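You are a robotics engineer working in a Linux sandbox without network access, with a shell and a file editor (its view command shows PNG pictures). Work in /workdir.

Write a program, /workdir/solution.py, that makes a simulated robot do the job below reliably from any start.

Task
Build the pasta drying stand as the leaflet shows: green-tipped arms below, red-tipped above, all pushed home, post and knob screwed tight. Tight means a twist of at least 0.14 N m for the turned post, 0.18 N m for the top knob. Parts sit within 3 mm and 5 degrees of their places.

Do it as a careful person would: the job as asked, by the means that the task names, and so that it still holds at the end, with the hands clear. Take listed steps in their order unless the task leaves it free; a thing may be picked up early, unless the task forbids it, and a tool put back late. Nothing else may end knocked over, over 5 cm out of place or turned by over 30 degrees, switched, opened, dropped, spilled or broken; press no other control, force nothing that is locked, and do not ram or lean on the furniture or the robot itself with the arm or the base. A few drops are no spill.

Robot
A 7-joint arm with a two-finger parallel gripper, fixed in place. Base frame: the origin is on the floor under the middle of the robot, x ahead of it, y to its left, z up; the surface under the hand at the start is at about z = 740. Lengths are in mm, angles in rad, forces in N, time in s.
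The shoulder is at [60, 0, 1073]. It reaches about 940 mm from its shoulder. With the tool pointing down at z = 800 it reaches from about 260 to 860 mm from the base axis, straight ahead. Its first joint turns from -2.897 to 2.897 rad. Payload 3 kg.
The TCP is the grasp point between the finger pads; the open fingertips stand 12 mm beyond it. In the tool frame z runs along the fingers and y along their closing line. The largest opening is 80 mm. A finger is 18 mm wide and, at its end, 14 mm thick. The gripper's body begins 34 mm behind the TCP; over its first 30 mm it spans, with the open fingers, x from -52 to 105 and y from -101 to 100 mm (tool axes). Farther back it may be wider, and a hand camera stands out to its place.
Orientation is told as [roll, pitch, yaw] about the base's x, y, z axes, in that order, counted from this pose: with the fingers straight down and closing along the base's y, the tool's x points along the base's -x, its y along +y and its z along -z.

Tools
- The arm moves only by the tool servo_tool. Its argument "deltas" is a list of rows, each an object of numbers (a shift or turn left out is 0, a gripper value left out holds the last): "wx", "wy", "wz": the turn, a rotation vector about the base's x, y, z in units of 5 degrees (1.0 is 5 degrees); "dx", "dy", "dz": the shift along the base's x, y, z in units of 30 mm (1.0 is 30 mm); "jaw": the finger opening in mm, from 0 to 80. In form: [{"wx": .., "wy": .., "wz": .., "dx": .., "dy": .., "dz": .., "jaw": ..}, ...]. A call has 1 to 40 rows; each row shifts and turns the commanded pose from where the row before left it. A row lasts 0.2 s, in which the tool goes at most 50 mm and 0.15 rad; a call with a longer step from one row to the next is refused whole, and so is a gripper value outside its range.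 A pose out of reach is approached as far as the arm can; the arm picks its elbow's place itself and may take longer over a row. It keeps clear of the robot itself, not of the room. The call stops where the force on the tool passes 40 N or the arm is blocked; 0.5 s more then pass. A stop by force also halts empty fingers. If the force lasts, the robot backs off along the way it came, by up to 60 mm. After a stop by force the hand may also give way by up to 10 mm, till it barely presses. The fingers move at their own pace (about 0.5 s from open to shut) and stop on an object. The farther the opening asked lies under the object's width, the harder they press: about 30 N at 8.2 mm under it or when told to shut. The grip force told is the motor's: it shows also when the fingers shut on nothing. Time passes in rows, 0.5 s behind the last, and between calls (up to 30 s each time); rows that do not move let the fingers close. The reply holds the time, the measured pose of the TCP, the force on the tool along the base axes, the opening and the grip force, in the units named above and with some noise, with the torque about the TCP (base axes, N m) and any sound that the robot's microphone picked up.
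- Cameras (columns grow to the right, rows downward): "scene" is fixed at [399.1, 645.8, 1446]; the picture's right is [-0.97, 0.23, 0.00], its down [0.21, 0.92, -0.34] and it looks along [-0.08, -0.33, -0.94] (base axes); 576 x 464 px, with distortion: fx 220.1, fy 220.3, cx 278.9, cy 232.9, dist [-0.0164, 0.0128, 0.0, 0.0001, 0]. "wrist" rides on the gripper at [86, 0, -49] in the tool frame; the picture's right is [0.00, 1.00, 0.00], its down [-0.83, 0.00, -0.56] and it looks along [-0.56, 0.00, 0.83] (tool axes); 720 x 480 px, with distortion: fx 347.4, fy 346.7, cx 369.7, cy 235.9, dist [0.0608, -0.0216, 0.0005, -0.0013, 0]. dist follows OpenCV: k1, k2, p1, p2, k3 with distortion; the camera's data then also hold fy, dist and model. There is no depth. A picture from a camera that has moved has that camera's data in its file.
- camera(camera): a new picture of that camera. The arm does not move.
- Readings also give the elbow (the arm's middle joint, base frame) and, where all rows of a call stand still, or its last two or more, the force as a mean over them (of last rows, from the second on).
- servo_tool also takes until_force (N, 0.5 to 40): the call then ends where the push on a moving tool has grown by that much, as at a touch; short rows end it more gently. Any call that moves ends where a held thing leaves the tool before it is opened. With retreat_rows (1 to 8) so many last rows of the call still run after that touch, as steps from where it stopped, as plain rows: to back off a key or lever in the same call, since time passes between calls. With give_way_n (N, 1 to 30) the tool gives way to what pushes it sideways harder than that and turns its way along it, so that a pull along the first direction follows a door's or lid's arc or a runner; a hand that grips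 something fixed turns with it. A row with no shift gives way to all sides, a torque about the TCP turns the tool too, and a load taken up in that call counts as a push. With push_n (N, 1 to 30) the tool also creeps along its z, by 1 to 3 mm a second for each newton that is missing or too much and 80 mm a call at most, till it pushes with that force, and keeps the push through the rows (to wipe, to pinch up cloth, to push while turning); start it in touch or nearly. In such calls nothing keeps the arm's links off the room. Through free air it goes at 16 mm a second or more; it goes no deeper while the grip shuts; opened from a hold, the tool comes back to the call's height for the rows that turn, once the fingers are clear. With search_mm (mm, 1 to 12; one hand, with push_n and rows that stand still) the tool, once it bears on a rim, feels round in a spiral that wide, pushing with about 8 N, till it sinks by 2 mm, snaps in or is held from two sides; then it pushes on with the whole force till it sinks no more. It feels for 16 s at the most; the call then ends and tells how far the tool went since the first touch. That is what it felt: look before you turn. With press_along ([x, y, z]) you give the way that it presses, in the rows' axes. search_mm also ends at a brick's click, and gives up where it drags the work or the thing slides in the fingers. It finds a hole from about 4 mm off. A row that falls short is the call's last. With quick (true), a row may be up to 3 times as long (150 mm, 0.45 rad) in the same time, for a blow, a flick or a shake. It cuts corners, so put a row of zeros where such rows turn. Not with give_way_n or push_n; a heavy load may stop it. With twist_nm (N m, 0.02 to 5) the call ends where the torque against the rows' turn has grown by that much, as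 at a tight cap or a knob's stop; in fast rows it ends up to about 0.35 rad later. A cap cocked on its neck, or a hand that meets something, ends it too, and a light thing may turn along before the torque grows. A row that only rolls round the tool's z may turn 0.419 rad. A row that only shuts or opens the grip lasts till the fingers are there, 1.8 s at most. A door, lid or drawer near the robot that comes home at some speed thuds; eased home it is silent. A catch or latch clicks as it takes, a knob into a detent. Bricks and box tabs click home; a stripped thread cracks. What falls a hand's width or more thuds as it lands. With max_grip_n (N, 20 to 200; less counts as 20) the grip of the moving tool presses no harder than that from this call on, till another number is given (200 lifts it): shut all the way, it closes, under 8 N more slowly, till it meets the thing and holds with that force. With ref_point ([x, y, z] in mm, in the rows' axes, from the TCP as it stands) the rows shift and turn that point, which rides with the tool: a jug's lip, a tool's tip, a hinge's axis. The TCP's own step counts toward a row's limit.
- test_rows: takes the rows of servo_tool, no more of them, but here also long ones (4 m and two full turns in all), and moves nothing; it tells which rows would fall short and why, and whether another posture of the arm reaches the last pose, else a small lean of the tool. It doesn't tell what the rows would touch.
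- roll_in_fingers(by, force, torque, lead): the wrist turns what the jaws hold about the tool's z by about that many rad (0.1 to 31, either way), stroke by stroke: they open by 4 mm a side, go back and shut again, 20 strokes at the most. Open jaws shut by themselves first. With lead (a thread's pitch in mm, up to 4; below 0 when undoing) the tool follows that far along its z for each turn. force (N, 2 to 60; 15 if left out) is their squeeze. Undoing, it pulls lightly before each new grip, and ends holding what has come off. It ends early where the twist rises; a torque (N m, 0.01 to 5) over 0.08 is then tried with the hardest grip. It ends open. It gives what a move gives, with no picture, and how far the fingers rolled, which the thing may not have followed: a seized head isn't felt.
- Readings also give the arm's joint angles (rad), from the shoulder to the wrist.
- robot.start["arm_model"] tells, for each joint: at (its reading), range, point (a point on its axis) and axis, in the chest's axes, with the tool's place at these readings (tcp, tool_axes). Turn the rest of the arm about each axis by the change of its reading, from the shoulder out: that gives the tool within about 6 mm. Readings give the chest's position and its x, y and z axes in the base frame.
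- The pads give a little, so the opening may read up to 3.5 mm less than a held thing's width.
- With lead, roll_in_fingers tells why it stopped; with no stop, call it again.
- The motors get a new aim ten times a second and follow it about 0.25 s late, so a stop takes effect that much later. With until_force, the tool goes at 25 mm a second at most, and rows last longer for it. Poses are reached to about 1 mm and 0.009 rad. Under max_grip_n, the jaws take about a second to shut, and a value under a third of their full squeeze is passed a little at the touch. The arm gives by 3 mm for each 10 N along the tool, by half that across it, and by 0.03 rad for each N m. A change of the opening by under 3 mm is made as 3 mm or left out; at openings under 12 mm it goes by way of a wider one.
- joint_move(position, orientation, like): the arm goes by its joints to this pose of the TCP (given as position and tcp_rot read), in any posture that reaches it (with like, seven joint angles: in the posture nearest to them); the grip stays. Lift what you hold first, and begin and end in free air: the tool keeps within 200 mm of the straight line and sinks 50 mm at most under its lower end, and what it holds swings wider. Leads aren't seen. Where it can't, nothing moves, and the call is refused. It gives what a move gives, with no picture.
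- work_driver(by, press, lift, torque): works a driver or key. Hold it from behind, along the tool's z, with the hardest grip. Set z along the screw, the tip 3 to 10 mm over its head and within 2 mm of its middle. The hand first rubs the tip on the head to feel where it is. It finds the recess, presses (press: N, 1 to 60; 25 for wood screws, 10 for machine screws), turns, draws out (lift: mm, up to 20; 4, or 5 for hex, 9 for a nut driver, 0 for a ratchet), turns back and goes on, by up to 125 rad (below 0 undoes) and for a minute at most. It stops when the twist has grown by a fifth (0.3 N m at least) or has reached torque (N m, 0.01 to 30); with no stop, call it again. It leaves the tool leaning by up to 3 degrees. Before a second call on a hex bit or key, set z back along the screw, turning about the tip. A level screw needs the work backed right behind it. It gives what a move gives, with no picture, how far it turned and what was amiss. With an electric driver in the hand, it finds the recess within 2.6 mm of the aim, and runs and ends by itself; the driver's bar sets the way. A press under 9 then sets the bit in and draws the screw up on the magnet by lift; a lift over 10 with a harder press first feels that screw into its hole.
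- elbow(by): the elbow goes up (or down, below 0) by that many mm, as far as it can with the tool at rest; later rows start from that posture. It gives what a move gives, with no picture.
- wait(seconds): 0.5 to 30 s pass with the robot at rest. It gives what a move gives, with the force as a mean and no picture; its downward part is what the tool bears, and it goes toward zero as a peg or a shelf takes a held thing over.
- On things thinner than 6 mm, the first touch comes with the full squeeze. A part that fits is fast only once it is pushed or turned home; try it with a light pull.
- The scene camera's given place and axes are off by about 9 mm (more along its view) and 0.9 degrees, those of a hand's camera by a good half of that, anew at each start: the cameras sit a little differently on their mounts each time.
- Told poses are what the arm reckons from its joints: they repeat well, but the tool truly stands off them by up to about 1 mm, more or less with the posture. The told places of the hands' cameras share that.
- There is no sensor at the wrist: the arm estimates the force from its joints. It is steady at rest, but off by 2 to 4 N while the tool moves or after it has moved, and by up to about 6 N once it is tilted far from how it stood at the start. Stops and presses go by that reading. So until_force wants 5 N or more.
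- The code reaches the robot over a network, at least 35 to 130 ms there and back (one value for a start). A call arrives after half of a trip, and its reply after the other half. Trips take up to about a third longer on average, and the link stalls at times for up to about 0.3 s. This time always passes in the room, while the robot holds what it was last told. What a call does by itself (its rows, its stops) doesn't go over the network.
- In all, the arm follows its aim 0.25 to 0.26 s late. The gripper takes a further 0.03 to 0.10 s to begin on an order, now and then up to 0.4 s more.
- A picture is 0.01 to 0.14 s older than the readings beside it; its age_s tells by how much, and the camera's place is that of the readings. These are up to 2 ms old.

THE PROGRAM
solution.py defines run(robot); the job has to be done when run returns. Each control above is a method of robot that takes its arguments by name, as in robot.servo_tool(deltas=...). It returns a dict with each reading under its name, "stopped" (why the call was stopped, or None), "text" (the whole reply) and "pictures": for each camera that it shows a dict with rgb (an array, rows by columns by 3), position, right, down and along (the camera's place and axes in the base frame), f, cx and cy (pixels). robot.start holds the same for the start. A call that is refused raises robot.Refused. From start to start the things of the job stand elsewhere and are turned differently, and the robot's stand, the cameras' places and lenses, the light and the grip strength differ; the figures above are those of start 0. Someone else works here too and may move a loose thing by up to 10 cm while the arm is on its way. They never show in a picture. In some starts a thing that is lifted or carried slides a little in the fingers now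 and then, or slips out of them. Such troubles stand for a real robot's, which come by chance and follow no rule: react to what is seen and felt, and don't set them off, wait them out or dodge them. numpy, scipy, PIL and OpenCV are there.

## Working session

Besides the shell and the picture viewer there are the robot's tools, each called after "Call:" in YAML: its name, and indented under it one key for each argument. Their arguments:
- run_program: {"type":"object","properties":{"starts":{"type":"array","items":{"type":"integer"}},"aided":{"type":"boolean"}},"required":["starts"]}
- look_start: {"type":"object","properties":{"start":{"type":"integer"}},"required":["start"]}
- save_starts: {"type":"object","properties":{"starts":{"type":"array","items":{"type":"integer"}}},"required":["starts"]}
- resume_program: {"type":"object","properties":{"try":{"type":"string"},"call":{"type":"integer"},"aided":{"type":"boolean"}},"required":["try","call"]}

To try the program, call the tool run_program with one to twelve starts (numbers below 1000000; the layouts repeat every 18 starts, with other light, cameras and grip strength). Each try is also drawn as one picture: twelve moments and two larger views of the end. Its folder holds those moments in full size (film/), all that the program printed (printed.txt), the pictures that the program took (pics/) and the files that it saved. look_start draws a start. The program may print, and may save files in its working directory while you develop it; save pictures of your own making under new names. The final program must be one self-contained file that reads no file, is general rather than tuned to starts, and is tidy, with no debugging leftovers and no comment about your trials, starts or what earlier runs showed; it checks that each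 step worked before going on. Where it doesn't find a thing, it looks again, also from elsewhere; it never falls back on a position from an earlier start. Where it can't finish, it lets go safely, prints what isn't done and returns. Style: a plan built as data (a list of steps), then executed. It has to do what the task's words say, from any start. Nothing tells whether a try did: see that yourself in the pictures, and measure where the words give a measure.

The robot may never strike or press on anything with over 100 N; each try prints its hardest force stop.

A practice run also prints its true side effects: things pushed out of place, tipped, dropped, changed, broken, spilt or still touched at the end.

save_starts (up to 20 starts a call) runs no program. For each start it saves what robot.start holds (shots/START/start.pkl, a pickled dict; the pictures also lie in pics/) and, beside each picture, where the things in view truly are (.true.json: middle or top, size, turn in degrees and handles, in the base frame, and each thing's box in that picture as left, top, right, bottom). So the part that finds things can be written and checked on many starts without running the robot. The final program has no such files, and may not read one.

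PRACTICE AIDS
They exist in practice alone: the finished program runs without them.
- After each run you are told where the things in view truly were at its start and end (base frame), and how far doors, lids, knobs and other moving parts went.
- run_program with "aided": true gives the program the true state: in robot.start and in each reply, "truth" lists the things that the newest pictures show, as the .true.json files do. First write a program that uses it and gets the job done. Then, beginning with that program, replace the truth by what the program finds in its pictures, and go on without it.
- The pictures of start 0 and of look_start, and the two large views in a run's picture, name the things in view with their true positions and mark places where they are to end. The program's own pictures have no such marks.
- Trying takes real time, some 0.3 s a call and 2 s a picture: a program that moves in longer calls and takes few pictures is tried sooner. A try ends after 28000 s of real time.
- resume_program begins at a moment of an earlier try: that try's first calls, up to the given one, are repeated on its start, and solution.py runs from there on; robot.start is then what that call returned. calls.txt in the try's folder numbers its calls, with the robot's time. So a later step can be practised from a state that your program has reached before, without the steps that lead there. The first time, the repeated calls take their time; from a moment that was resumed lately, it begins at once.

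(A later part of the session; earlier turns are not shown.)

```bash
cd /workdir && cat src/f_job.py
```

```text
# ---------------------------------------------------------------------------------------- the job

GRIP_AT = {POST: 100, HUB: 38, KNOB: 20, GREEN: 86, RED: 82}        # along the part, from its origin
OTHER_GRIPS = {POST: (115, 85, 70, 58), HUB: (), KNOB: (), GREEN: (78, 98, 110, 125, 140), RED: (77, 92, 102, 112)}
OPENING = {POST: 55, HUB: 80, KNOB: 55, GREEN: 26, RED: 26}
# How far over its seat a part first rests, and how far over that it stands where it misses the hole.
RESTS = {POST: (5, 9), HUB: (0, 68), KNOB: (8, 4)}
PITCH = 1.25
HOLE_DEPTH = HUB_FLAT - HOLE_BOTTOM
TAPS = np.vstack([ring(0, 1), ring(1.5, 6), ring(2.9, 12), ring(4.3, 16)])
TWIST = 18 * DEG
TIGHT = {POST: 0.14, KNOB: 0.18}        # N m
MOST_TWIST = 0.6                        # N m
STROKE = 36 * DEG


def hand_turns(thing):
    """How the hand may be turned to take a thing from above, each with a cost."""
    line, pitches = axis(thing.place), (0, 6, -6, 15, -15, 30, -30, 45)
    if thing.lying:
        squares = [frame((0, 0, 0), line, np.cross(line, np.cross(line, Z)))]
        rolls = (0, -7, 7, -14, 14) + (() if thing.part is HUB else (-25, 25, -40, 40))
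    else:
        turns = np.arange(0, 360, 45 if thing.part is HUB else 15) * DEG
        squares, rolls = [frame((0, 0, 0), thing.place[:3, :3] @ heading(turn), -Z) for turn in turns], (0,)
    return [(abs(roll) / 3 + abs(pitch), square @ pose(turn=X * roll * DEG) @ pose(turn=Y * pitch * DEG))
            for square, roll, pitch in itertools.product(squares, rolls, pitches)]


@dataclass
class Grip:
    cost: float
    tool: np.ndarray
    opening: float


def grips(thing, along, turns, obstacles):
    """For each of the hand's turns, the best grip so far along the thing for which there is room."""
    part = thing.part
    near = [other for other in obstacles if other.distance(thing.middle) < 250]
    tries = list(itertools.product((0, 3, 7, 9), (OPENING[part], part.width + 8)))      # how short, how wide
    squares = pose(apply(thing.place, Z * along)) @ np.array([turn for _, turn in turns])
    costs = []
    for short, opening in tries:
        tools = squares @ pose(-Z * short)
        room = np.min([room_for(tools @ pose(-Z * back), finger_balls(opening), near) for back in (0, 12, 24)]
                      + [room_for(tools, HAND_BALLS, near + [thing])], axis=0)
        cost = short ** 2 / 5 + 2 * (opening < OPENING[part]) + 10 * np.maximum(1 - room / 4, 0) ** 2
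        costs.append(np.where(room > 0.5, cost + abs(along - GRIP_AT[part]) / 4, np.inf))
    choices = zip(turns, squares, np.min(costs, axis=0), np.argmin(costs, axis=0))
    return [Grip(turn_cost + cost, square @ pose(-Z * tries[best][0]), tries[best][1])
            for (turn_cost, _), square, cost, best in choices if cost < np.inf]


def working_grips(thing, obstacles):
    """The grips with which a part can be put in its place."""
    turns = hand_turns(thing)
    if thing.part in HOLES:
        turns = [(cost, turn) for cost, turn in turns if abs(axis(turn) @ axis(thing.place)) < 0.3]
    return [grip for along in (GRIP_AT[thing.part], *OTHER_GRIPS[thing.part])
            for grip in grips(thing, along, turns, obstacles)]


def rescue_grips(thing, obstacles):
    """The grips anywhere on a long part, and with the hand either way round."""
    turns = [(cost, turn @ pose(turn=Z * half)) for cost, turn in hand_turns(thing) for half in (0, np.pi)]
    spots = np.arange(20, POST_WOOD - 15, 15) if thing.part is POST else np.arange(10, thing.part.length - 9, 10)
    return [grip for along in spots if thing.part.length > 100 for grip in grips(thing, along, turns, obstacles)]


class Job:
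    """The steps of the job.  Each can be begun again after a setback."""

    def __init__(self, robot):
        self.hand = Hand(robot)
        self.eyes = Eyes(robot, self.hand)
        self.scene = Scene(self.hand, self.eyes)
        self.places = []        # where the held part may be laid down

    @contextmanager
    def leaving_by(self, way, opening):
        """However the work inside ends, the hand backs off by this shift, open unless it carries a part."""
        try:
            yield
        finally:
            if not self.hand.held:
                self.hand.release(opening)
            self.hand.follow([pose(way) @ self.hand.aim], step=20)

    def close_on(self, width, squeeze=100):
        self.hand.shut(width, squeeze)
        if not width - 4 < self.hand.gap < width * CORNER + 1.5:
            raise Setback(f"the fingers closed to {self.hand.gap:.0f} mm on a thing {width:.0f} mm wide")

    def reach_in(self, goal, opening):
        """Brings the open fingers round a thing, feeling their way."""
        hand = self.hand
        hand.go(goal @ pose(-Z * 55), jaw=opening, step=20)
        if hand.feel(axis(goal) * 55, force=12):
            raise Setback("the fingers met something")
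        hand.settle(goal)

    def hover(self, things, kind):
        """Takes the hand over the first of the things that it can grip.  Gives that one and the grip."""
        for thing in things:
            ways = kind(thing, self.scene.obstacles(thing))
            options = [(way.cost, [way.tool @ pose(-Z * 85), pose(Z * 15) @ way.tool, way.tool]) for way in ways]
            with suppress(NoRoom):
                return thing, ways[self.scene.visit(options, thing)]
        raise NoRoom(f"the hand cannot get at a {things[0].part.name}")

    def pick(self, things, kind):
        """Picks up one of the things with a grip of this kind."""
        for _ in range(3):
            thing, grip = self.hover(things, kind)
            goal = self.scene.locate(thing) @ grip.tool
            shift, turn = difference(grip.tool, goal)
            if norm(shift) < 3 and norm(turn) < 5 * DEG:
                break
        with self.leaving_by(Z * 15, grip.opening):
            self.reach_in(goal, grip.opening)
            self.close_on(thing.part.width)
            self.take(thing)
        self.places = [thing.place] if kind is working_grips and grip.cost < 8 else self.scene.open_places(thing)
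        self.hand.go(pose(Z * 15) @ goal @ pose(-Z * 50))

    def fetch(self, part):
        """Picks up a part of this kind: one that lies out of its rack, or else the nearest to the stand."""
        scene = self.scene
        things = [thing for thing in scene.loose if thing.part is part]
        things.sort(key=lambda thing: norm(thing.middle - origin(scene.stand))
                    - 50 * abs(thing.middle[2] - TABLE_Z - RACK_HEIGHT))
        if self.hand.held:
            return
        if not things:
            raise Setback(f"no {part.name} is to be seen")
        try:
            self.pick(things, working_grips)
        except NoRoom:
            self.rescue(things[0])
            raise

    def rescue(self, thing):
        """Gets a part out of a tight spot: takes it to an open place, or else moves the stand away from it."""
        with suppress(NoRoom):
            if not self.hand.held:
                self.pick([thing], rescue_grips)
            return self.lay_down()
        if self.scene.fitted(KNOB) and not self.hand.held:
            self.make_room(thing)

    def take(self, thing):
        """Notes the thing as held, centred by the fingers.  A long one may lie farther along than it did."""
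        hand = self.hand
        held = inv(hand.place) @ thing.place
        across = -Z if thing.lying else axis(held, 0)
        hand.held = Thing(thing.part, frame(origin(held) * (1, 0, 1), across, axis(held) * (1, 0, 1)))
        if thing.part.length > 100 and origin(held)[0] < -50:
            seen = self.scene.seen_hold(self.eyes.look(), GOOD_FIT)
            if seen is None or abs(origin(seen - held)[0]) > 8:
                hand.held = None
                raise Setback(f"the {thing.part.name} is not where it was")
        self.scene.loose.remove(thing)

    def lay_down(self):
        """Lays the held part down where it came from, or in an open place if that spot was tight."""
        hand = self.hand
        goals = [pose(Z * 15) @ place @ inv(hand.held.place) for place in self.places]
        goal = goals[self.scene.visit([(0, [goal @ pose(-Z * 50), goal]) for goal in goals])]
        hand.go(goal)
        with self.leaving_by(-axis(goal) * 60, OPENING[hand.held.part]):
            hand.feel(-Z * 60)
            self.scene.loose.append(hand.held.moved(hand.place))
            hand.held = None

    def set_on(self, part):
        """Sets the post on the foot's stud, or the hub or the knob on the post's pin."""
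        hand, scene = self.hand, self.scene
        self.fetch(part)
        rest, rim = RESTS[part]
        if part is HUB:     # turned so that the hand can get at each of its holes
            first = bearing(hand.kinematics.outward(origin(scene.stand))) + 30 * DEG
            turns = first + np.arange(8) * np.pi / 4
        else:
            turns = np.arange(0, 360, 10) * DEG
        places = [pose(Z * (origin(SEAT[part])[2] + rest), Z * turn) for turn in turns]
        tools = [pose(origin(scene.stand)) @ place @ inv(hand.held.place) for place in places]
        options = [(0, [pose(Z * (rim + 35)) @ tool, tool @ pose(-Z * 70), tool]) for tool in tools]
        place = places[scene.visit(options, POST, HUB)]
        view = self.eyes.look()
        scene.check_hold(view)
        if axis(hand.place)[2] < -0.7:
            scene.stand = pose(scene.foot_shift(view) / 2) @ scene.stand
        goal = pose(origin(scene.stand)) @ place
        with self.leaving_by(Z * (rim + 25), OPENING[part]):
            self.lower(goal, rim)
            hand.release(OPENING[part])
            hand.shift(-axis(hand.place) * 70, step=20)
        if part is HUB:
            scene.stand = pose(origin(scene.stand)) @ pose(turn=Z * bearing(axis(place, 0)))
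        scene.built.append(Thing(part, pose(Z * rest) @ SEAT[part]))

    def lower(self, goal, rim):
        """Lowers the held part to its place, tapping round till its hole lets it sink."""
        hand = self.hand
        end = origin(hand.held.place)

        def height():
            return apply(hand.place, end)[2] - origin(goal)[2]

        def lifted():
            return pose(Z * (origin(over) - origin(hand.aim))[2]) @ hand.aim

        hand.settle(pose(Z * (rim + 3)) @ goal @ inv(hand.held.place), end)
        over = hand.aim
        for x, y in TAPS:
            if not hand.follow([lifted(), pose((x, y, 0)) @ over, pose((x, y, -6.5)) @ over], step=3):
                break
            if height() < rim - 2.2:
                (hand.shift if rim < 20 else hand.feel)(-Z * max(height() - 2, 0), step=4)
                touched = hand.feel(-Z * (max(height(), 2) + 8), force=6, step=1.5)
                if touched and -max(rim / 8, 2.5) < height() < max(rim - 15, 2.5):
                    return
                break
        hand.follow([lifted()], step=6)
        raise Setback(f"the {hand.held.part.name} did not find its place")

    def mount(self, part):
        if not self.scene.fitted(part):
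            self.set_on(part)
        if self.scene.confirm_top() > RESTS[part][0] + 3:
            raise Setback(f"the {part.name} does not sit down")

    def screw_down(self, part, height, width):
        """Spins the post or the knob down its thread, gripping from above at this height over the table."""
        hand, scene = self.hand, self.scene
        if not scene.fitted(part):
            self.mount(part)
        thing = scene.fitted(part)[0]
        rest = origin(thing.place)[2] - origin(SEAT[part])[2]
        point = apply(scene.stand, Z * (height + rest))
        goal = frame(point, -hand.kinematics.outward(point), -Z)
        scene.visit([(0, [goal @ pose(-Z * 85), goal])], part, HUB)
        scene.foot_shift(self.eyes.look(), limit=3)
        with self.leaving_by(Z * 70, width + 22):
            self.reach_in(goal, width + 22)
            self.close_on(width)
            hand.release(width + 8)
            needed, total = rest / PITCH * 2 * np.pi, 0
            while total < needed + 25:
                rolled, stopped = hand.roll(by=10, force=25, torque=0.12, lead=PITCH)
                total += max(rolled, 1)
                if stopped and total > needed - 6:
                    break
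            else:
                raise Setback(f"the {part.name} does not come to the end of its thread")
        thing.place = SEAT[part]
        if scene.confirm_top() > 2.5:
            raise Setback(f"the {part.name} is not down on its seat")

    def wring(self, part, point):
        """One hard stroke on the post or the knob.  Gives the most twist that the wrist bore in it."""
        hand = self.hand
        self.close_on(part.width, squeeze=32)       # the fingers then slip before a thread is harmed
        hand.shift(-Z * 3)
        readings = [hand.torque[2]]
        while len(readings) <= 6 and readings[-1] - readings[0] < MOST_TWIST:
            hand.go(about(point, -Z * STROKE / 6) @ hand.aim, swing=0.06)
            readings.append(hand.torque[2])
        hand.release(OPENING[part])
        return max(readings[1:]) - hand.torque[2]

    def tighten(self, part):
        """Gives the post a last turn by its wood, or the knob by its waist, pressing the foot on the table."""
        hand, scene = self.hand, self.scene
        point = apply(scene.stand @ SEAT[part], Z * GRIP_AT[part])
        ways = [frame(point, Z, heading(a)) if part is POST else frame(point, heading(a), -Z)
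                for a in np.arange(0, 360, 10) * DEG]
        stroke = about(point, -Z * STROKE)
        start = ways[scene.visit([(0, [way @ pose(-Z * 85), stroke @ way, way]) for way in ways], part, HUB)]
        scene.foot_shift(self.eyes.look(), limit=10)
        with self.leaving_by(-axis(start) * 80, OPENING[part]):
            self.reach_in(start, OPENING[part])
            tight_strokes = 0
            for _ in range(8):
                tight_strokes += self.wring(part, point) > TIGHT[part]
                if tight_strokes == 2:
                    break
                hand.go(start)
            else:
                raise Setback(f"the {part.name} does not get tight")
        scene.inspect()

    def make_room(self, stuck=None):
        """Moves the stand by its knob, if the hand could not get at the arms or round the stand otherwise."""
        hand, scene = self.hand, self.scene
        here = origin(scene.stand)
        shifts = grid(np.arange(-250, 251, 10), np.arange(-250, 251, 10), [0])
        spots = here + shifts
        lack = scene.outlying(spots, 600)
        lack += [(290 if arm.part is RED or arm is stuck else 190) - norm((spots - arm.middle)[:, :2], axis=1)
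                 for arm in scene.loose]
        for thing in scene.obstacles(*SEAT):
            room = [thing.distance(here + shifts * share + Z * 20) for share in np.linspace(0, 1, 6)]
            lack.append(3 * (min(room[0][0], 95) - np.min(room, axis=0)))
        shift = shifts[np.argmin(norm(shifts, axis=1) + 5 * np.maximum(lack, 0).sum(axis=0))]
        if norm(shift) < 15:
            return
        point = apply(scene.stand @ SEAT[KNOB], Z * GRIP_AT[KNOB])
        ways = [frame(point, heading(a), -Z) for a in np.arange(0, 360, 15) * DEG]
        start = ways[scene.visit([(0, [way @ pose(-Z * 85), pose(shift) @ way, way]) for way in ways], KNOB, HUB)]
        scene.foot_shift(self.eyes.look())
        with self.leaving_by(Z * 70, OPENING[KNOB]):
            self.reach_in(start, OPENING[KNOB])
            self.close_on(KNOB.width)
            hand.shift(Z * 8, step=3)
            hand.shift(shift, step=6)
            hand.shift(-Z * 8, step=3)
        scene.stand = pose(shift) @ scene.stand
        scene.inspect()

    def free_holes(self, part):
        taken = [axis(arm.place) for arm in self.scene.fitted(part)]
        return [hole for hole in HOLES[part] if all(axis(hole) @ line < 0.9 for line in taken)]

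    def next_hole(self, part):
        """The free hole that points farthest from the arms still to be fetched."""
        scene = self.scene
        others = np.mean([arm.middle for arm in scene.loose if arm.part is part] or [origin(scene.stand)], axis=0)
        return max(self.free_holes(part), key=lambda hole: norm(apply(scene.stand @ hole, Z * 150) - others))

    def arm_tool(self, hole, gap, roll):
        """The tool's pose where the held arm's end is so far from the hole's bottom."""
        return self.scene.stand @ hole @ pose(Z * gap, Z * roll) @ inv(self.hand.held.place)

    def feed(self, hole, distance, pace=2.3):
        """Feeds the held arm along its hole, twisting it to and fro so that a light push is enough."""
        hand = self.hand
        line, point = axis(self.scene.stand @ hole), origin(hand.aim @ hand.held.place)
        count = 1 + int(np.ceil(abs(distance) / pace))
        twists = [TWIST * (-1) ** k for k in range(count - 1)] + [0]
        travel = np.r_[np.arange(0.5, count - 1), count - 1] * distance / (count - 1)
        aims = [pose(-line * way) @ about(point, line * twist) @ hand.aim for way, twist in zip(travel, twists)]
        if not hand.follow(aims, swing=0.1):
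            raise Setback(f"the arm was stopped in its hole: {hand.reply['stopped']}")

    def arm_gap(self, hole):
        """How far the held arm's end is from the bottom of its hole, which it must have entered."""
        hand, scene, view = self.hand, self.scene, self.eyes.look()
        scene.check_hold(view)
        stand = pose(scene.foot_shift(view, limit=15)) @ scene.stand
        *aside, gap = origin(inv(stand @ hole) @ hand.place @ hand.held.place)
        if gap > HOLE_DEPTH - 5 or norm(aside) > 5:
            raise Setback("the arm missed its hole")
        return gap

    def insert(self, part):
        """Fetches an arm and works it into a free hole."""
        hand, scene = self.hand, self.scene
        self.fetch(part)
        hole = self.next_hole(part)
        rolls = np.array([0, -8, 8]) * DEG
        strokes = grid((HOLE_DEPTH, 0), (-TWIST, TWIST))
        options = [(abs(roll) * 20, [pose(Z * 25) @ self.arm_tool(hole, HOLE_DEPTH + 15, roll)]
                    + [self.arm_tool(hole, gap, roll + twist) for gap, twist in strokes]) for roll in rolls]
        roll = rolls[scene.visit(options)]
        hand.go(self.arm_tool(hole, HOLE_DEPTH + 10, roll))
        view = self.eyes.look()
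        if scene.check_hold(view) > 6:
            hand.shift(Z * 25)
            self.lay_down()
            raise Setback(f"the {part.name} slid in the fingers, and needs a new grip")
        scene.stand = pose(scene.foot_shift(view)) @ scene.stand
        line = axis(scene.stand @ hole)
        hand.settle(self.arm_tool(hole, HOLE_DEPTH + 3, roll), origin(hand.held.place))
        outside = pose(line * 12) @ hand.aim
        try:
            hand.shift(-line * 7, step=2.5)
            self.feed(hole, 7)
            gap = self.arm_gap(hole)
        except Setback:
            if hand.held:
                self.feed(hole, -12)
                hand.go(outside)
            raise
        scene.built.append(Thing(part, hole))
        self.finish_feed(hole, gap + 2, 2.3)

    def finish_feed(self, hole, distance, pace):
        hand = self.hand
        with self.leaving_by(-axis(hand.place) * 60, OPENING[hand.held.part]):
            try:
                self.feed(hole, distance, pace)
            finally:
                hand.held = None

    def gauge(self, arm):
        """Looks down on an arm in the stand.  Gives its place and how far it is short of home."""
        hand, scene = self.hand, self.scene
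        line = axis(scene.stand @ arm.place)
        point = apply(scene.stand, Z * 330)
        turns = np.array([0, -10, 10, -25, 25]) * DEG
        backs = [heading(bearing(line) + turn) for turn in turns]
        scene.visit([(abs(turn) * 20, [frame(point + back * 110, back, -Z)]) for turn, back in zip(turns, backs)])
        hand.set_jaw(80)
        view = self.eyes.look()
        scene.fit_stand([view], 10)
        thing = arm.moved(scene.stand)
        others = [other.moved(scene.stand) for other in scene.built if other is not arm]
        fit = self.eyes.fit([view], [thing], thing.place, (0, 0, 10, 2, 2, 0), 20, others)
        if fit.quality < GOOD_FIT:
            scene.built.remove(arm)
            raise Setback(f"a {arm.part.name} is missing from its hole")
        thing = thing.moved(fit.motion)
        return thing, origin(inv(scene.stand @ arm.place) @ thing.place)[2]

    def drive_home(self, arm):
        """Measures an arm in the stand, and pushes it on till it is home."""
        hand, scene = self.hand, self.scene
        for _ in range(3):
            thing, gap = self.gauge(arm)
            if gap < 1.6:
                return
            grip = frame(apply(thing.place, Z * GRIP_AT[arm.part]), axis(thing.place), -Z)
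            scene.visit([(0, [grip @ pose(-Z * 70), grip])], arm.part)
            with self.leaving_by(Z * 20, OPENING[arm.part]):
                self.reach_in(grip, OPENING[arm.part])
                self.close_on(arm.part.width)
                hand.held = thing.moved(inv(hand.place))
                self.finish_feed(arm.place, gap + 3, 1.0)
        raise Setback(f"a {arm.part.name} stays {gap:.0f} mm short of home")

    def add_arms(self, part, count):
        """Brings the number of these arms in the stand up to count."""
        while len(self.scene.fitted(part)) < count:
            self.insert(part)
        self.drive_home(self.scene.fitted(part)[-1])

    def check_arms(self):
        for part in HOLES:
            if self.free_holes(part):
                self.add_arms(part, len(HOLES[part]))
        for arm in self.scene.built[len(SEAT):]:
            self.drive_home(arm)

    def survey(self):
        if not self.hand.held:
            self.hand.set_jaw(80)
        self.scene.survey()

    def find_parts(self):
        self.survey()
        for part in STOCK:
            if self.scene.missing(part):
                raise Setback(f"a {part.name} is not to be seen")

    def withdraw(self):
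        """Puts back what is still held, and lifts the hand clear."""
        hand = self.hand
        if hand.held:
            self.lay_down()
        hand.follow([hand.raised(hand.joints, TABLE_Z + 400)[0]])


# --------------------------------------------------------------------------------------- the plan

@dataclass
class Step:
    name: str
    action: object
    arguments: tuple = ()


PLAN = [
    Step("find the parts", Job.find_parts),
    Step("stand the post on the foot's stud", Job.mount, (POST,)),
    Step("screw the post down by its pin", Job.screw_down, (POST, FOOT_TOP + POST_LENGTH - 26, 10)),
    Step("tighten the post", Job.tighten, (POST,)),
    Step("slide the hub onto the pin", Job.mount, (HUB,)),
    Step("set the knob on the pin", Job.mount, (KNOB,)),
    Step("screw the knob down", Job.screw_down, (KNOB, HUB_BASE + HUB_HEIGHT + GRIP_AT[KNOB], KNOB.width)),
    Step("tighten the knob", Job.tighten, (KNOB,)),
    Step("make room round the stand", Job.make_room),
    *[Step(f"push {part.name} {count} home", Job.add_arms, (part, count))
      for part in (GREEN, RED) for count in (1, 2, 3, 4)],
    Step("check that the post and the knob are still tight", Job.tighten, (KNOB,)),
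    Step("check that all the arms are still home", Job.check_arms),
]
ATTEMPTS = 9


def carry_out(job, step, troubles):
    """Tries a step, with a new look over the table after each setback.  Tells whether it worked."""
    for attempt in range(ATTEMPTS):
        try:
            if attempt > 1 and job.hand.held:
                job.lay_down()
            if attempt and step.action is not Job.find_parts:
                job.survey()
            step.action(job, *step.arguments)
            return True
        except troubles as trouble:
            print(f"Setback in '{step.name}': {trouble}")
    return False


def run(robot):
    job = Job(robot)
    troubles = Setback, robot.Refused, ValueError, IndexError, cv2.error    # the last three: an unusable picture
    undone = list(itertools.dropwhile(lambda step: carry_out(job, step, troubles), PLAN))
    try:
        job.withdraw()
    except troubles as trouble:
        print(f"The hand could not withdraw: {trouble}")
    print("Not done: " + "; ".join(step.name for step in undone) if undone else "The stand is built.")
```

```bash
cd /workdir && cat src/a_base.py src/b_parts.py src/d_motion.py
```

```text
"""Builds the pasta drying stand: post, hub, knob, four green-tipped and four red-tipped arms.

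Lengths are in mm, angles in rad.  A pose is a 4 x 4 matrix, in the base frame unless said
otherwise.  A part's frame has its origin at its lower (or plain) end and its z along its axis.
"""
import itertools
import re
import warnings
from contextlib import contextmanager, suppress
from dataclasses import dataclass

import cv2
import numpy as np
from numpy.linalg import inv, norm
from scipy.spatial import ConvexHull
from scipy.spatial.transform import Rotation


class Setback(Exception):
    """A step did not work out, and may be tried again."""


class NoRoom(Setback):
    """The arm cannot get to a place."""


# --------------------------------------------------------------------------------------- geometry

X, Y, Z = np.eye(3)
DEG = np.pi / 180


def unit(v):
    return np.asarray(v, float) / norm(v, axis=-1, keepdims=True)


def heading(angle):
    return np.array([np.cos(angle), np.sin(angle), 0.0])


def bearing(v):
    return np.arctan2(v[1], v[0])


def wrap(angle, period=2 * np.pi):
    return (angle + period / 2) % period - period / 2


def pose(position=(0, 0, 0), turn=(0, 0, 0)):
    result = np.eye(4)
    result[:3, :3] = cv2.Rodrigues(np.array(turn, float))[0]
    result[:3, 3] = position
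    return result


def frame(position, x, z):
    """The pose whose z axis is z and whose x axis is as near to x as that allows."""
    z = unit(z)
    y = unit(np.cross(z, x))
    result = pose(position)
    result[:3, :3] = np.column_stack([np.cross(y, z), y, z])
    return result


def origin(place):
    return place[:3, 3]


def axis(place, index=2):
    return place[:3, index]


def apply(place, points):
    return np.asarray(points, float) @ place[:3, :3].T + place[:3, 3]


def about(point, turn):
    """The motion that turns things about a point."""
    return pose(point) @ pose(turn=turn) @ pose(-np.asarray(point, float))


def difference(start, end):
    """The shift and the turn that lead from one pose to another."""
    return origin(end) - origin(start), Rotation.from_matrix(end[:3, :3] @ start[:3, :3].T).as_rotvec()


def between(start, end, count):
    """So many poses in even steps from start (left out) to end."""
    shift, turn = difference(start, end)
    return [pose(shift * s) @ about(origin(start), turn * s) @ start for s in np.arange(1, count + 1) / count]


def grid(*values):
    return np.array(list(itertools.product(*values)), float)


# ------------------------------------------------------------------------------------------ parts

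TABLE_Z = 740.0
TABLE_COLOUR = np.array([0.81, 1.0, 1.15])      # red, green and blue under white light
FOOT_TOP = 22.0                                 # over the table
POST_WOOD, POST_LENGTH = 145.0, 213.0
HUB_HEIGHT, HUB_FLAT, HOLE_BOTTOM = 56.0, 29.0, 8.0
HOLE_HEIGHTS = 14.0, 38.0
RACK_HEIGHT = 24.0                              # of an arm's axis over the table
TIP_LENGTH = 29.5


class Piece:
    """A convex body of one material; without one, its outline is not looked for."""

    def __init__(self, material, points, is_round=False):
        self.material, self.points, self.is_round = material, points, is_round
        self.planes = np.unique(ConvexHull(points).equations.round(5), axis=0)
        self.low, self.high = points.min(axis=0), points.max(axis=0)

    def distance(self, points):
        """How far the points are from the box or cylinder round the piece."""
        offset, half = np.abs(points - (self.low + self.high) / 2), (self.high - self.low) / 2
        if self.is_round:
            offset, half = np.stack([norm(offset[..., :2], axis=-1), offset[..., 2]], axis=-1), half[1:]
        outside = offset - half
        return norm(np.maximum(outside, 0), axis=-1) + np.minimum(outside.max(axis=-1), 0)

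    def entry(self, eye, points):
        """Where the rays from the eye enter the piece: 1 is at their points, inf is a miss."""
        height = self.planes[:, :3] @ eye + self.planes[:, 3]
        slope = (points - eye) @ self.planes[:, :3].T
        reach = -height / np.where(np.abs(slope) < 1e-9, 1e-9, slope)
        near = np.where(slope <= -1e-9, reach, 0).max(axis=1)
        far = np.where(slope > -1e-9, reach, np.inf).min(axis=1)
        return np.where(near < far, near, np.inf)


def turned(material, profile, sides=36, phase=0.0):
    """A body round the z axis, from (radius, height) pairs."""
    angles = phase + np.arange(sides) * 2 * np.pi / sides
    return Piece(material, np.array([r * heading(a) + z * Z for r, z in profile for a in angles]), True)


@dataclass(eq=False)
class Part:
    name: str
    pieces: list
    width: float = 0.0      # where the fingers hold it

    @property
    def length(self):
        return max(piece.high[2] for piece in self.pieces)


@dataclass(eq=False)
class Thing:
    part: Part
    place: np.ndarray

    def moved(self, motion):
        return Thing(self.part, motion @ self.place)

    @property
    def middle(self):
        return apply(self.place, Z * self.part.length / 2)

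    @property
    def lying(self):
        return abs(axis(self.place)[2]) < 0.7

    def offset(self, place):
        """How far the thing's ends are from where they would be in another place."""
        ends = np.outer((0, self.part.length), Z)
        return norm(apply(place, ends) - apply(self.place, ends), axis=1).max()

    def distance(self, points):
        local = apply(inv(self.place), points)
        return np.min([piece.distance(local) for piece in self.part.pieces], axis=0)


def tipped_arm(colour, length):
    wood = turned("wood", [(3.9, 0), (5.9, 3), (5.9, length - TIP_LENGTH)])
    tip = turned(colour, [(5.9, length - TIP_LENGTH), (5.9, length - 3), (3.9, length)])
    return Part(f"{colour}-tipped arm", [wood, tip], 12)


CORNER = 1 / np.cos(np.pi / 8)
FOOT = Part("foot", [turned("bright", [(80, 18), (76, FOOT_TOP)], 96), turned(None, [(79, 0), (79, 17)], 24)])
POST = Part("post", [turned("wood", [(17.8, 0), (17.8, 8), (13.9, 13)]),
                     turned("wood", [(13.9, 13), (13.9, POST_WOOD - 13)]),
                     turned("wood", [(13.9, POST_WOOD - 13), (17.8, POST_WOOD - 6), (17.8, POST_WOOD)]),
                     turned("steel", [(4.9, POST_WOOD), (4.9, POST_LENGTH - 13)]),
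                     turned("steel", [(3.8, POST_LENGTH - 13), (3.8, POST_LENGTH)])], 28)
HUB = Part("hub", [turned("dark", [(HUB_FLAT * CORNER, 0), (HUB_FLAT * CORNER, 48), (18 * CORNER, HUB_HEIGHT)],
                          8, np.pi / 8)], 58)
KNOB = Part("knob", [turned("wood", [(12, 0), (12, 5)]),
                     turned("wood", [(12, 5), (14.8, 8), (16, 11), (16, 22), (14.6, 26), (10, 32), (3, 34)])], 32)
GREEN, RED = tipped_arm("green", 170), tipped_arm("red", 130)
LEAFLET_LEAN = 28 * DEG
LEAFLET = Part("leaflet", [Piece("paper", grid((0, 1), (-210, 210), (0, 297)))])
RACK = Part("rack", [Piece("dark", grid(xs, (-79, 79), zs))
                     for xs, zs in (((-45, 45), (0, 8)), ((-40, -30), (8, 23)), ((30, 40), (8, 23)))])

# The places of the parts in the stand, whose frame is the foot's with x along a low hole.
HUB_BASE = FOOT_TOP + POST_WOOD
SEAT = {FOOT: pose(), POST: pose(Z * FOOT_TOP), HUB: pose(Z * HUB_BASE), KNOB: pose(Z * (HUB_BASE + HUB_HEIGHT))}
HOLES = {part: [frame(heading(a) * HOLE_BOTTOM + Z * (HUB_BASE + height), Z, heading(a))
                for a in first + np.arange(4) * np.pi / 2]
         for part, height, first in zip((GREEN, RED), HOLE_HEIGHTS, (0, np.pi / 4))}


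def fingers(gap):
    """The two fingers, in the tool's frame."""
    outline = [(x, y, z) for x in (-10, 10) for y, z in ((0, 13), (15, 13), (17, -8), (32, -36), (0, -36))]
    return Part("fingers", [Piece("finger", (outline + Y * gap / 2) * (1, side, 1)) for side in (-1, 1)])


# ----------------------------------------------------------------------- kinematics and clearance

HAND_DOWN = np.diag([-1.0, 1.0, -1.0])
HIGH_REACH = 400.0, 680.0       # how near and how far the hand goes while it is high up


def balls(radius, xs, ys, zs):
    return grid(xs, ys, zs, [radius])


HAND_BALLS = np.vstack([balls(16, (-36, -12, 12, 30), np.linspace(-85, 85, 8), (-50, -85)),
                        balls(20, (58, 87), (-8, 8), (-54,)),
                        balls(25, (-60, 60), (0,), (-125,)),
                        balls(48, (0,), (0,), (-125, -165, -207, -245))])


def finger_balls(gap):
    one = np.vstack([balls(0, (-9, 0, 9), (0, 14), (12,)),
                     balls(7, (-2, 2), (7,), (5, -5)),
                     balls(11, (0,), (13,), (-22,))])
    return np.vstack([(one + (0, gap / 2, 0, 0)) * (1, side, 1, 1) for side in (-1, 1)])


def room_for(tools, tool_balls, obstacles):
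    """For each pose of the tool, the least distance from its balls to the obstacles and the table."""
    centres = tool_balls[:, :3] @ tools[:, :3, :3].transpose(0, 2, 1) + tools[:, None, :3, 3]
    distances = [centres[..., 2] - TABLE_Z] + [thing.distance(centres) for thing in obstacles]
    return (np.min(distances, axis=0) - tool_balls[:, 3]).min(axis=1)


def part_balls(thing):
    rows = [(*apply(thing.place, Z * z), piece.high[1]) for piece in thing.part.pieces
            for z in np.linspace(piece.low[2], piece.high[2], 2 + int((piece.high[2] - piece.low[2]) / 15))]
    return np.array(rows)


class Kinematics:
    """The arm's own model, worked out for many postures at once."""

    def __init__(self, start):
        model = start["arm_model"]
        chest_x, _, chest_z = start["chest axes"]
        chest = frame(start["chest position"], chest_x, chest_z)
        self.rest = np.array(model["at"])
        self.low, self.high = np.transpose(model["range"])
        self.points = apply(chest, model["point"])
        self.axes = unit(np.array(model["axis"]) @ chest[:3, :3].T)
        self.tool = chest @ frame(model["tcp"], model["tool_axes"][0], model["tool_axes"][2])
        self.shoulder = self.points[0]

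    def outward(self, point):
        """The level line from the shoulder to a point."""
        return (point - self.shoulder) * (1, 1, 0)

    def forward(self, joints):
        """The tool's poses, and a point and the axis of each joint."""
        motion = np.tile(np.eye(4), (len(joints), 1, 1))
        points, axes = [], []
        for point, line, change in zip(self.points, self.axes, (joints - self.rest).T):
            points.append(motion[:, :3, :3] @ point + motion[:, :3, 3])
            axes.append(motion[:, :3, :3] @ line)
            step = np.tile(np.eye(4), (len(joints), 1, 1))
            step[:, :3, :3] = Rotation.from_rotvec(np.outer(change, line)).as_matrix()
            step[:, :3, 3] = point - step[:, :3, :3] @ point
            motion = motion @ step
        return motion @ self.tool, np.stack(points, axis=1), np.stack(axes, axis=1)

    def solve(self, goals, seeds, margin=0.2):
        """The postures near the seeds that reach the goals, and whether each does."""
        goals, low, high = np.array(goals), self.low + margin, self.high - margin
        joints = np.clip(seeds, low, high)
        reached, busy = np.zeros(len(joints), bool), np.arange(len(joints))
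        for _ in range(60):
            tools, points, axes = self.forward(joints[busy])
            turn = Rotation.from_matrix(goals[busy, :3, :3] @ tools[:, :3, :3].transpose(0, 2, 1)).as_rotvec()
            error = np.hstack([(goals[busy, :3, 3] - tools[:, :3, 3]) / 300, turn])
            reached[busy] = norm(error, axis=1) < 1e-3
            jacobian = np.concatenate([np.cross(axes, tools[:, None, :3, 3] - points) / 300, axes], axis=2)
            ease = np.tile([1, 1, 0.5, 1, 1, 1, 1], (len(busy), 1))
            for _ in range(2):
                eased = jacobian * ease[..., None]
                square = eased.transpose(0, 2, 1) @ eased + 1e-3 * np.eye(6)
                step = ease * (eased @ np.linalg.solve(square, error[..., None]))[..., 0]
                ease = ease * ~np.where(step < 0, joints[busy] <= low, joints[busy] >= high)
            step *= 0.4 / np.maximum(np.abs(step).max(axis=1, keepdims=True), 0.4)
            joints[busy] = np.clip(joints[busy] + step, low, high)
            busy = busy[~reached[busy]]
            if not len(busy):
                break
        return joints, reached

    def seeds(self, goal):
        """Postures to solve from: with the elbow up and to either side, or with the wrist bent."""
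        out = bearing(self.outward(origin(goal)))
        if axis(goal)[2] > -0.5:
            side = np.sign(np.cross(heading(out), axis(goal))[2])
            return [[out - 0.4 * side, 0.5, 0, 2, -side * twist, 1.5, roll]
                    for twist in (-1.3, 1.3) for roll in (-2.4, -0.8, 0.8)]
        rolls = wrap(out - bearing(-axis(goal, 0)) + 0.8) - 0.8 + np.array([0, -2, 2]) * np.pi
        return [[out - swivel, 0.5, swivel, 2, 0, 1, roll] for swivel in (0, -1.2, 1.2)
                for roll in rolls if self.low[6] - 1.2 < roll < self.high[6] + 1.2]

    def awkwardness(self, joints):
        """Grows as the elbow swings aside or back to the robot's mast, and as joints near their ends."""
        _, points, _ = self.forward(joints)
        side = unit(np.cross(points[:, 4] - self.shoulder, Z))
        swing = np.abs(((points[:, 3] - self.shoulder) * side).sum(axis=1))
        behind = np.maximum(self.shoulder[0] - 70 - points[:, 3, 0], 0)
        cramp = np.maximum(0.5 - np.minimum(joints - self.low, self.high - joints), 0).sum(axis=1)
        stretch = np.maximum(1.0 - joints[:, 3], 0)
        return swing / 60 + behind / 10 + 8 * cramp + 25 * stretch ** 2 + np.abs(joints[:, 2]) / 2

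    def clearance(self, joints, tool_balls, obstacles):
        """For each posture, the least distance from the arm to the obstacles and to the table."""
        tools, points, axes = self.forward(joints)
        elbow, wrist = points[:, 3], points[:, 4]
        links = [(wrist + axes[:, 5] * 85, 47), (wrist + axes[:, 5] * 85 - axes[:, 4] * 70, 45),
                 ((wrist + tools[:, :3, 3] - tools[:, :3, 2] * 207) / 2, 52), (wrist, 57)]
        links += [(wrist + (elbow - wrist) * share, 65) for share in (0.25, 0.5, 0.75, 1.0)]
        on_tool = tool_balls[:, :3] @ tools[:, :3, :3].transpose(0, 2, 1) + tools[:, None, :3, 3]
        centres = np.concatenate([on_tool, np.stack([centre for centre, _ in links], axis=1)], axis=1)
        radii = np.r_[tool_balls[:, 3], [radius for _, radius in links]]
        over_table = (centres[..., 2] - TABLE_Z - radii).min(axis=1)
        apart = np.full(len(joints), 100.0)
        for thing in obstacles:
            apart = np.minimum(apart, (thing.distance(centres) - radii).min(axis=1))
        return apart, over_table


# --------------------------------------------------------------------------------------- the hand

class Hand:
    """The robot's controls in terms of poses; keeps track of the aim and of what is held."""

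    def __init__(self, robot):
        self.robot = robot
        self.kinematics = Kinematics(robot.start)
        self.held = None        # a Thing, placed in the tool's frame
        self.note(robot.start)
        self.aim = self.place

    def note(self, reply):
        self.reply = reply
        self.place = pose(reply["position"])
        self.place[:3, :3] = Rotation.from_euler("xyz", reply["tcp_rot"]).as_matrix() @ HAND_DOWN
        self.joints = np.array(reply["joint angles"])
        self.force, self.torque = np.array(reply["wrist_force"]), np.array(reply["ft_torque"])
        self.gap = reply["finger_gap"]
        if reply["stopped"]:
            self.aim = self.place

    def check_hold(self):
        if self.held and self.gap < self.held.part.width * 0.6 - 2:
            name, self.held = self.held.part.name, None
            raise Setback(f"the {name} slipped out of the fingers")

    def follow(self, aims, step=40.0, swing=0.14, jaw=None, **options):
        """Moves the tool through the poses.  Tells whether it got there without a stop."""
        rows = []
        for aim in aims:
            shift, turn = difference(self.aim, aim)
            count = int(np.ceil(max(norm(shift) / step, norm(turn) / swing, 1)))
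            values = np.r_[shift / 30, turn / (5 * DEG)] / count
            row = dict(zip(("dx", "dy", "dz", "wx", "wy", "wz"), values.tolist()))
            rows += [row if jaw is None else dict(row, jaw=float(jaw))] * count
            self.aim = aim
        for first in range(0, len(rows), 40):
            self.note(self.robot.servo_tool(deltas=rows[first:first + 40], **options))
            self.check_hold()
            if self.reply["stopped"]:
                return False
        return True

    def go(self, aim, **options):
        """A straight move on which nothing should be met."""
        if not self.follow([aim], **options):
            raise Setback(f"a move was stopped: {self.reply['stopped']}")

    def shift(self, by, **options):
        self.go(pose(by) @ self.aim, **options)

    def feel(self, by, force=8, step=4):
        """A slow move that ends at a touch.  Tells whether there was one."""
        return not self.follow([pose(by) @ self.aim], step=step, until_force=force)

    def settle(self, goal, point=(0, 0, 0)):
        """Goes to a pose and trims the aim till a point of the tool reads right."""
        self.go(goal, step=20)
        for _ in range(5):
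            error = apply(goal, point) - apply(self.place, point)
            if norm(error) < 0.45 or norm(origin(self.aim) - origin(goal)) > 2.5:
                break
            self.shift(error * 0.7)

    def set_jaw(self, opening, squeeze=200):
        """A limit on the grip, even a high one, makes it shut gently.  A force stop halts it, so it is told again."""
        for _ in range(3):
            if self.follow([self.aim], jaw=opening, max_grip_n=squeeze):
                break

    def shut(self, width, squeeze):
        """Shuts the fingers on a thing, by small steps while they near it so that they meet it slowly."""
        steps = [{"jaw": width + spare} for spare in (11.1, 7.9, 4.7, 1.5) if 12 < width + spare < self.gap - 3]
        if steps:
            self.note(self.robot.servo_tool(deltas=steps, max_grip_n=squeeze))
        self.set_jaw(0, squeeze)

    def release(self, opening):
        """Lets go.  A pad that clings keeps the fingers short of the opening, and is rocked free."""
        self.held = None
        self.set_jaw(opening)
        for tilt in (3, 4, 5):
            if opening - self.gap > 1.05:
                self.follow([self.aim @ pose(turn=Y * side * tilt * DEG) for side in (1, -1, 0)])

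    def swing_to(self, joints):
        """A move by the joints, which also fixes the elbow's place."""
        goal = self.kinematics.forward(joints[None])[0][0]
        with warnings.catch_warnings():
            warnings.simplefilter("ignore")     # Euler angles are not unique for a level hand
            angles = Rotation.from_matrix(goal[:3, :3] @ HAND_DOWN).as_euler("xyz")
        reply = self.robot.joint_move(position=origin(goal).tolist(), orientation=angles.tolist(), like=joints.tolist())
        self.aim = goal
        self.note(reply)
        self.check_hold()
        if self.reply["stopped"]:
            raise Setback(f"a move was stopped: {self.reply['stopped']}")

    def roll(self, **options):
        """Screws down what is between the fingers.  Tells how far they rolled and why they stopped."""
        self.note(self.robot.roll_in_fingers(**options))
        self.aim = self.place
        rolled = re.search(r"fingers rolled: (-?[\d.]+)", self.reply["text"])
        return float(rolled[1]) if rolled else 0.0, self.reply["stopped"]

    @property
    def body(self):
        """The hand and what it holds, as balls in the tool's frame."""
        return np.vstack([HAND_BALLS, finger_balls(self.gap)] + ([part_balls(self.held)] if self.held else []))

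    def choose(self, options, obstacles, room=20.0):
        """The best of the options, each a cost and a run of tool poses that ends at the work.

        Gives its index and the posture for its first pose."""
        if not options:
            raise NoRoom("there is no room for the fingers")
        kinematics = self.kinematics
        candidates = [(index, seed) for index, (_, run) in enumerate(options) for seed in kinematics.seeds(run[-1])]
        indices, joints = np.array([index for index, _ in candidates]), np.array([seed for _, seed in candidates])
        strain, apart = np.zeros(len(candidates)), np.full(len(candidates), np.inf)
        for stage in reversed(range(len(options[0][1]))):
            joints, reached = kinematics.solve([options[index][1][stage] for index in indices], joints)
            indices, joints, strain, apart = (values[reached] for values in (indices, joints, strain, apart))
            if not len(indices):
                raise NoRoom("the place is out of reach")
            distance, over_table = kinematics.clearance(joints, HAND_BALLS, obstacles)
            apart = np.minimum(apart, np.where(over_table < 1, -1, distance))
            strain = np.maximum(strain, kinematics.awkwardness(joints))
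        crowding = 20 * np.maximum(1 - apart / room, 0) ** 2 + np.where(apart < 1, 1000, 0)
        way = np.abs(joints - self.joints).sum(axis=1) / 5
        best = np.argmin(np.array([options[index][0] for index in indices]) + strain + crowding + way)
        if apart[best] < 1:
            raise NoRoom("there is no room for the hand")
        return indices[best], joints[best]

    def raised(self, joints, height):
        """The poses and postures on the way up to a height, drawing in or out where the reach calls for it."""
        kinematics = self.kinematics
        start = kinematics.forward(joints[None])[0][0]
        rise, out = max(height - origin(start)[2], 0), kinematics.outward(origin(start))
        inward = unit(out) * np.clip(norm(out) - np.clip(norm(out), *HIGH_REACH), -rise / 2, rise)
        run = [start] + between(start, pose(Z * rise - inward) @ start, 1 + int(rise / 25))
        postures, reached = kinematics.solve(run, np.tile(joints, (len(run), 1)), margin=0.03)
        return run[-1], postures, reached.all()

    def legs(self, start, end, count):
        """So many runs of postures that lead from one to another, with the sag taken out where they meet."""
        marks = np.linspace(start, end, count + 1)
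        tools = self.kinematics.forward(marks)[0]
        tools[:, 2, 3] = np.maximum(tools[:, 2, 3], np.linspace(tools[0, 2, 3], tools[-1, 2, 3], count + 1))
        marks = self.kinematics.solve(tools, marks, margin=0.03)[0]
        return [np.linspace(a, b, 3 + int(np.abs(b - a).max() / 0.05)) for a, b in zip(marks, marks[1:])]

    def travel(self, joints, obstacles):
        """Goes to a posture: up as far as needed, across by the joints, and down."""
        kinematics, body, routes = self.kinematics, self.body, []

        def room(postures):
            return np.minimum(*kinematics.clearance(np.vstack(postures), body, obstacles))

        for count, height in itertools.product((1, 3), TABLE_Z + np.array([0, 130, 190, 250, 310, 370, 430])):
            (top, up, can_rise), (_, down, can_sink) = self.raised(self.joints, height), self.raised(joints, height)
            if can_rise and can_sink:
                legs, upright = self.legs(up[-1], down[-1], count), room([up, down])
                squeeze = max(min(upright[0], upright[len(up)], 10) - upright.min(), 0)     # beyond that at the ends
                least = min(room(legs).min(), 30 - squeeze)
                routes.append((least - height / 1000 - count / 5, top, legs))
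                if least >= 30:
                    break
        if not routes or max(route[0] for route in routes) < 5:
            raise NoRoom("there is no free way for the arm")
        _, top, legs = max(routes, key=lambda route: route[0])
        if norm(origin(top) - origin(self.place)) > 5:
            self.go(top)
        for leg in legs:
            self.swing(leg)
        goal = kinematics.forward(joints[None])[0][0]
        if norm(origin(goal) - origin(self.aim)) > 2:
            self.go(goal)

    def swing(self, postures):
        """A move by the joints, split till the robot takes it and the tool keeps near a straight line."""
        tools = self.kinematics.forward(postures)[0]
        path = tools[:, :3, 3]
        stray = norm(path - np.linspace(path[0], path[-1], len(path)), axis=1).max()
        sag = min(path[0, 2], path[-1, 2]) - path[:, 2].min()
        if stray < 120 and sag < 25:
            with suppress(self.robot.Refused):
                return self.swing_to(postures[-1])
        if len(path) < 4:
            return self.go(tools[-1])
        half = len(path) // 2
        self.swing(postures[:half + 1])
        self.swing(postures[half:])
```

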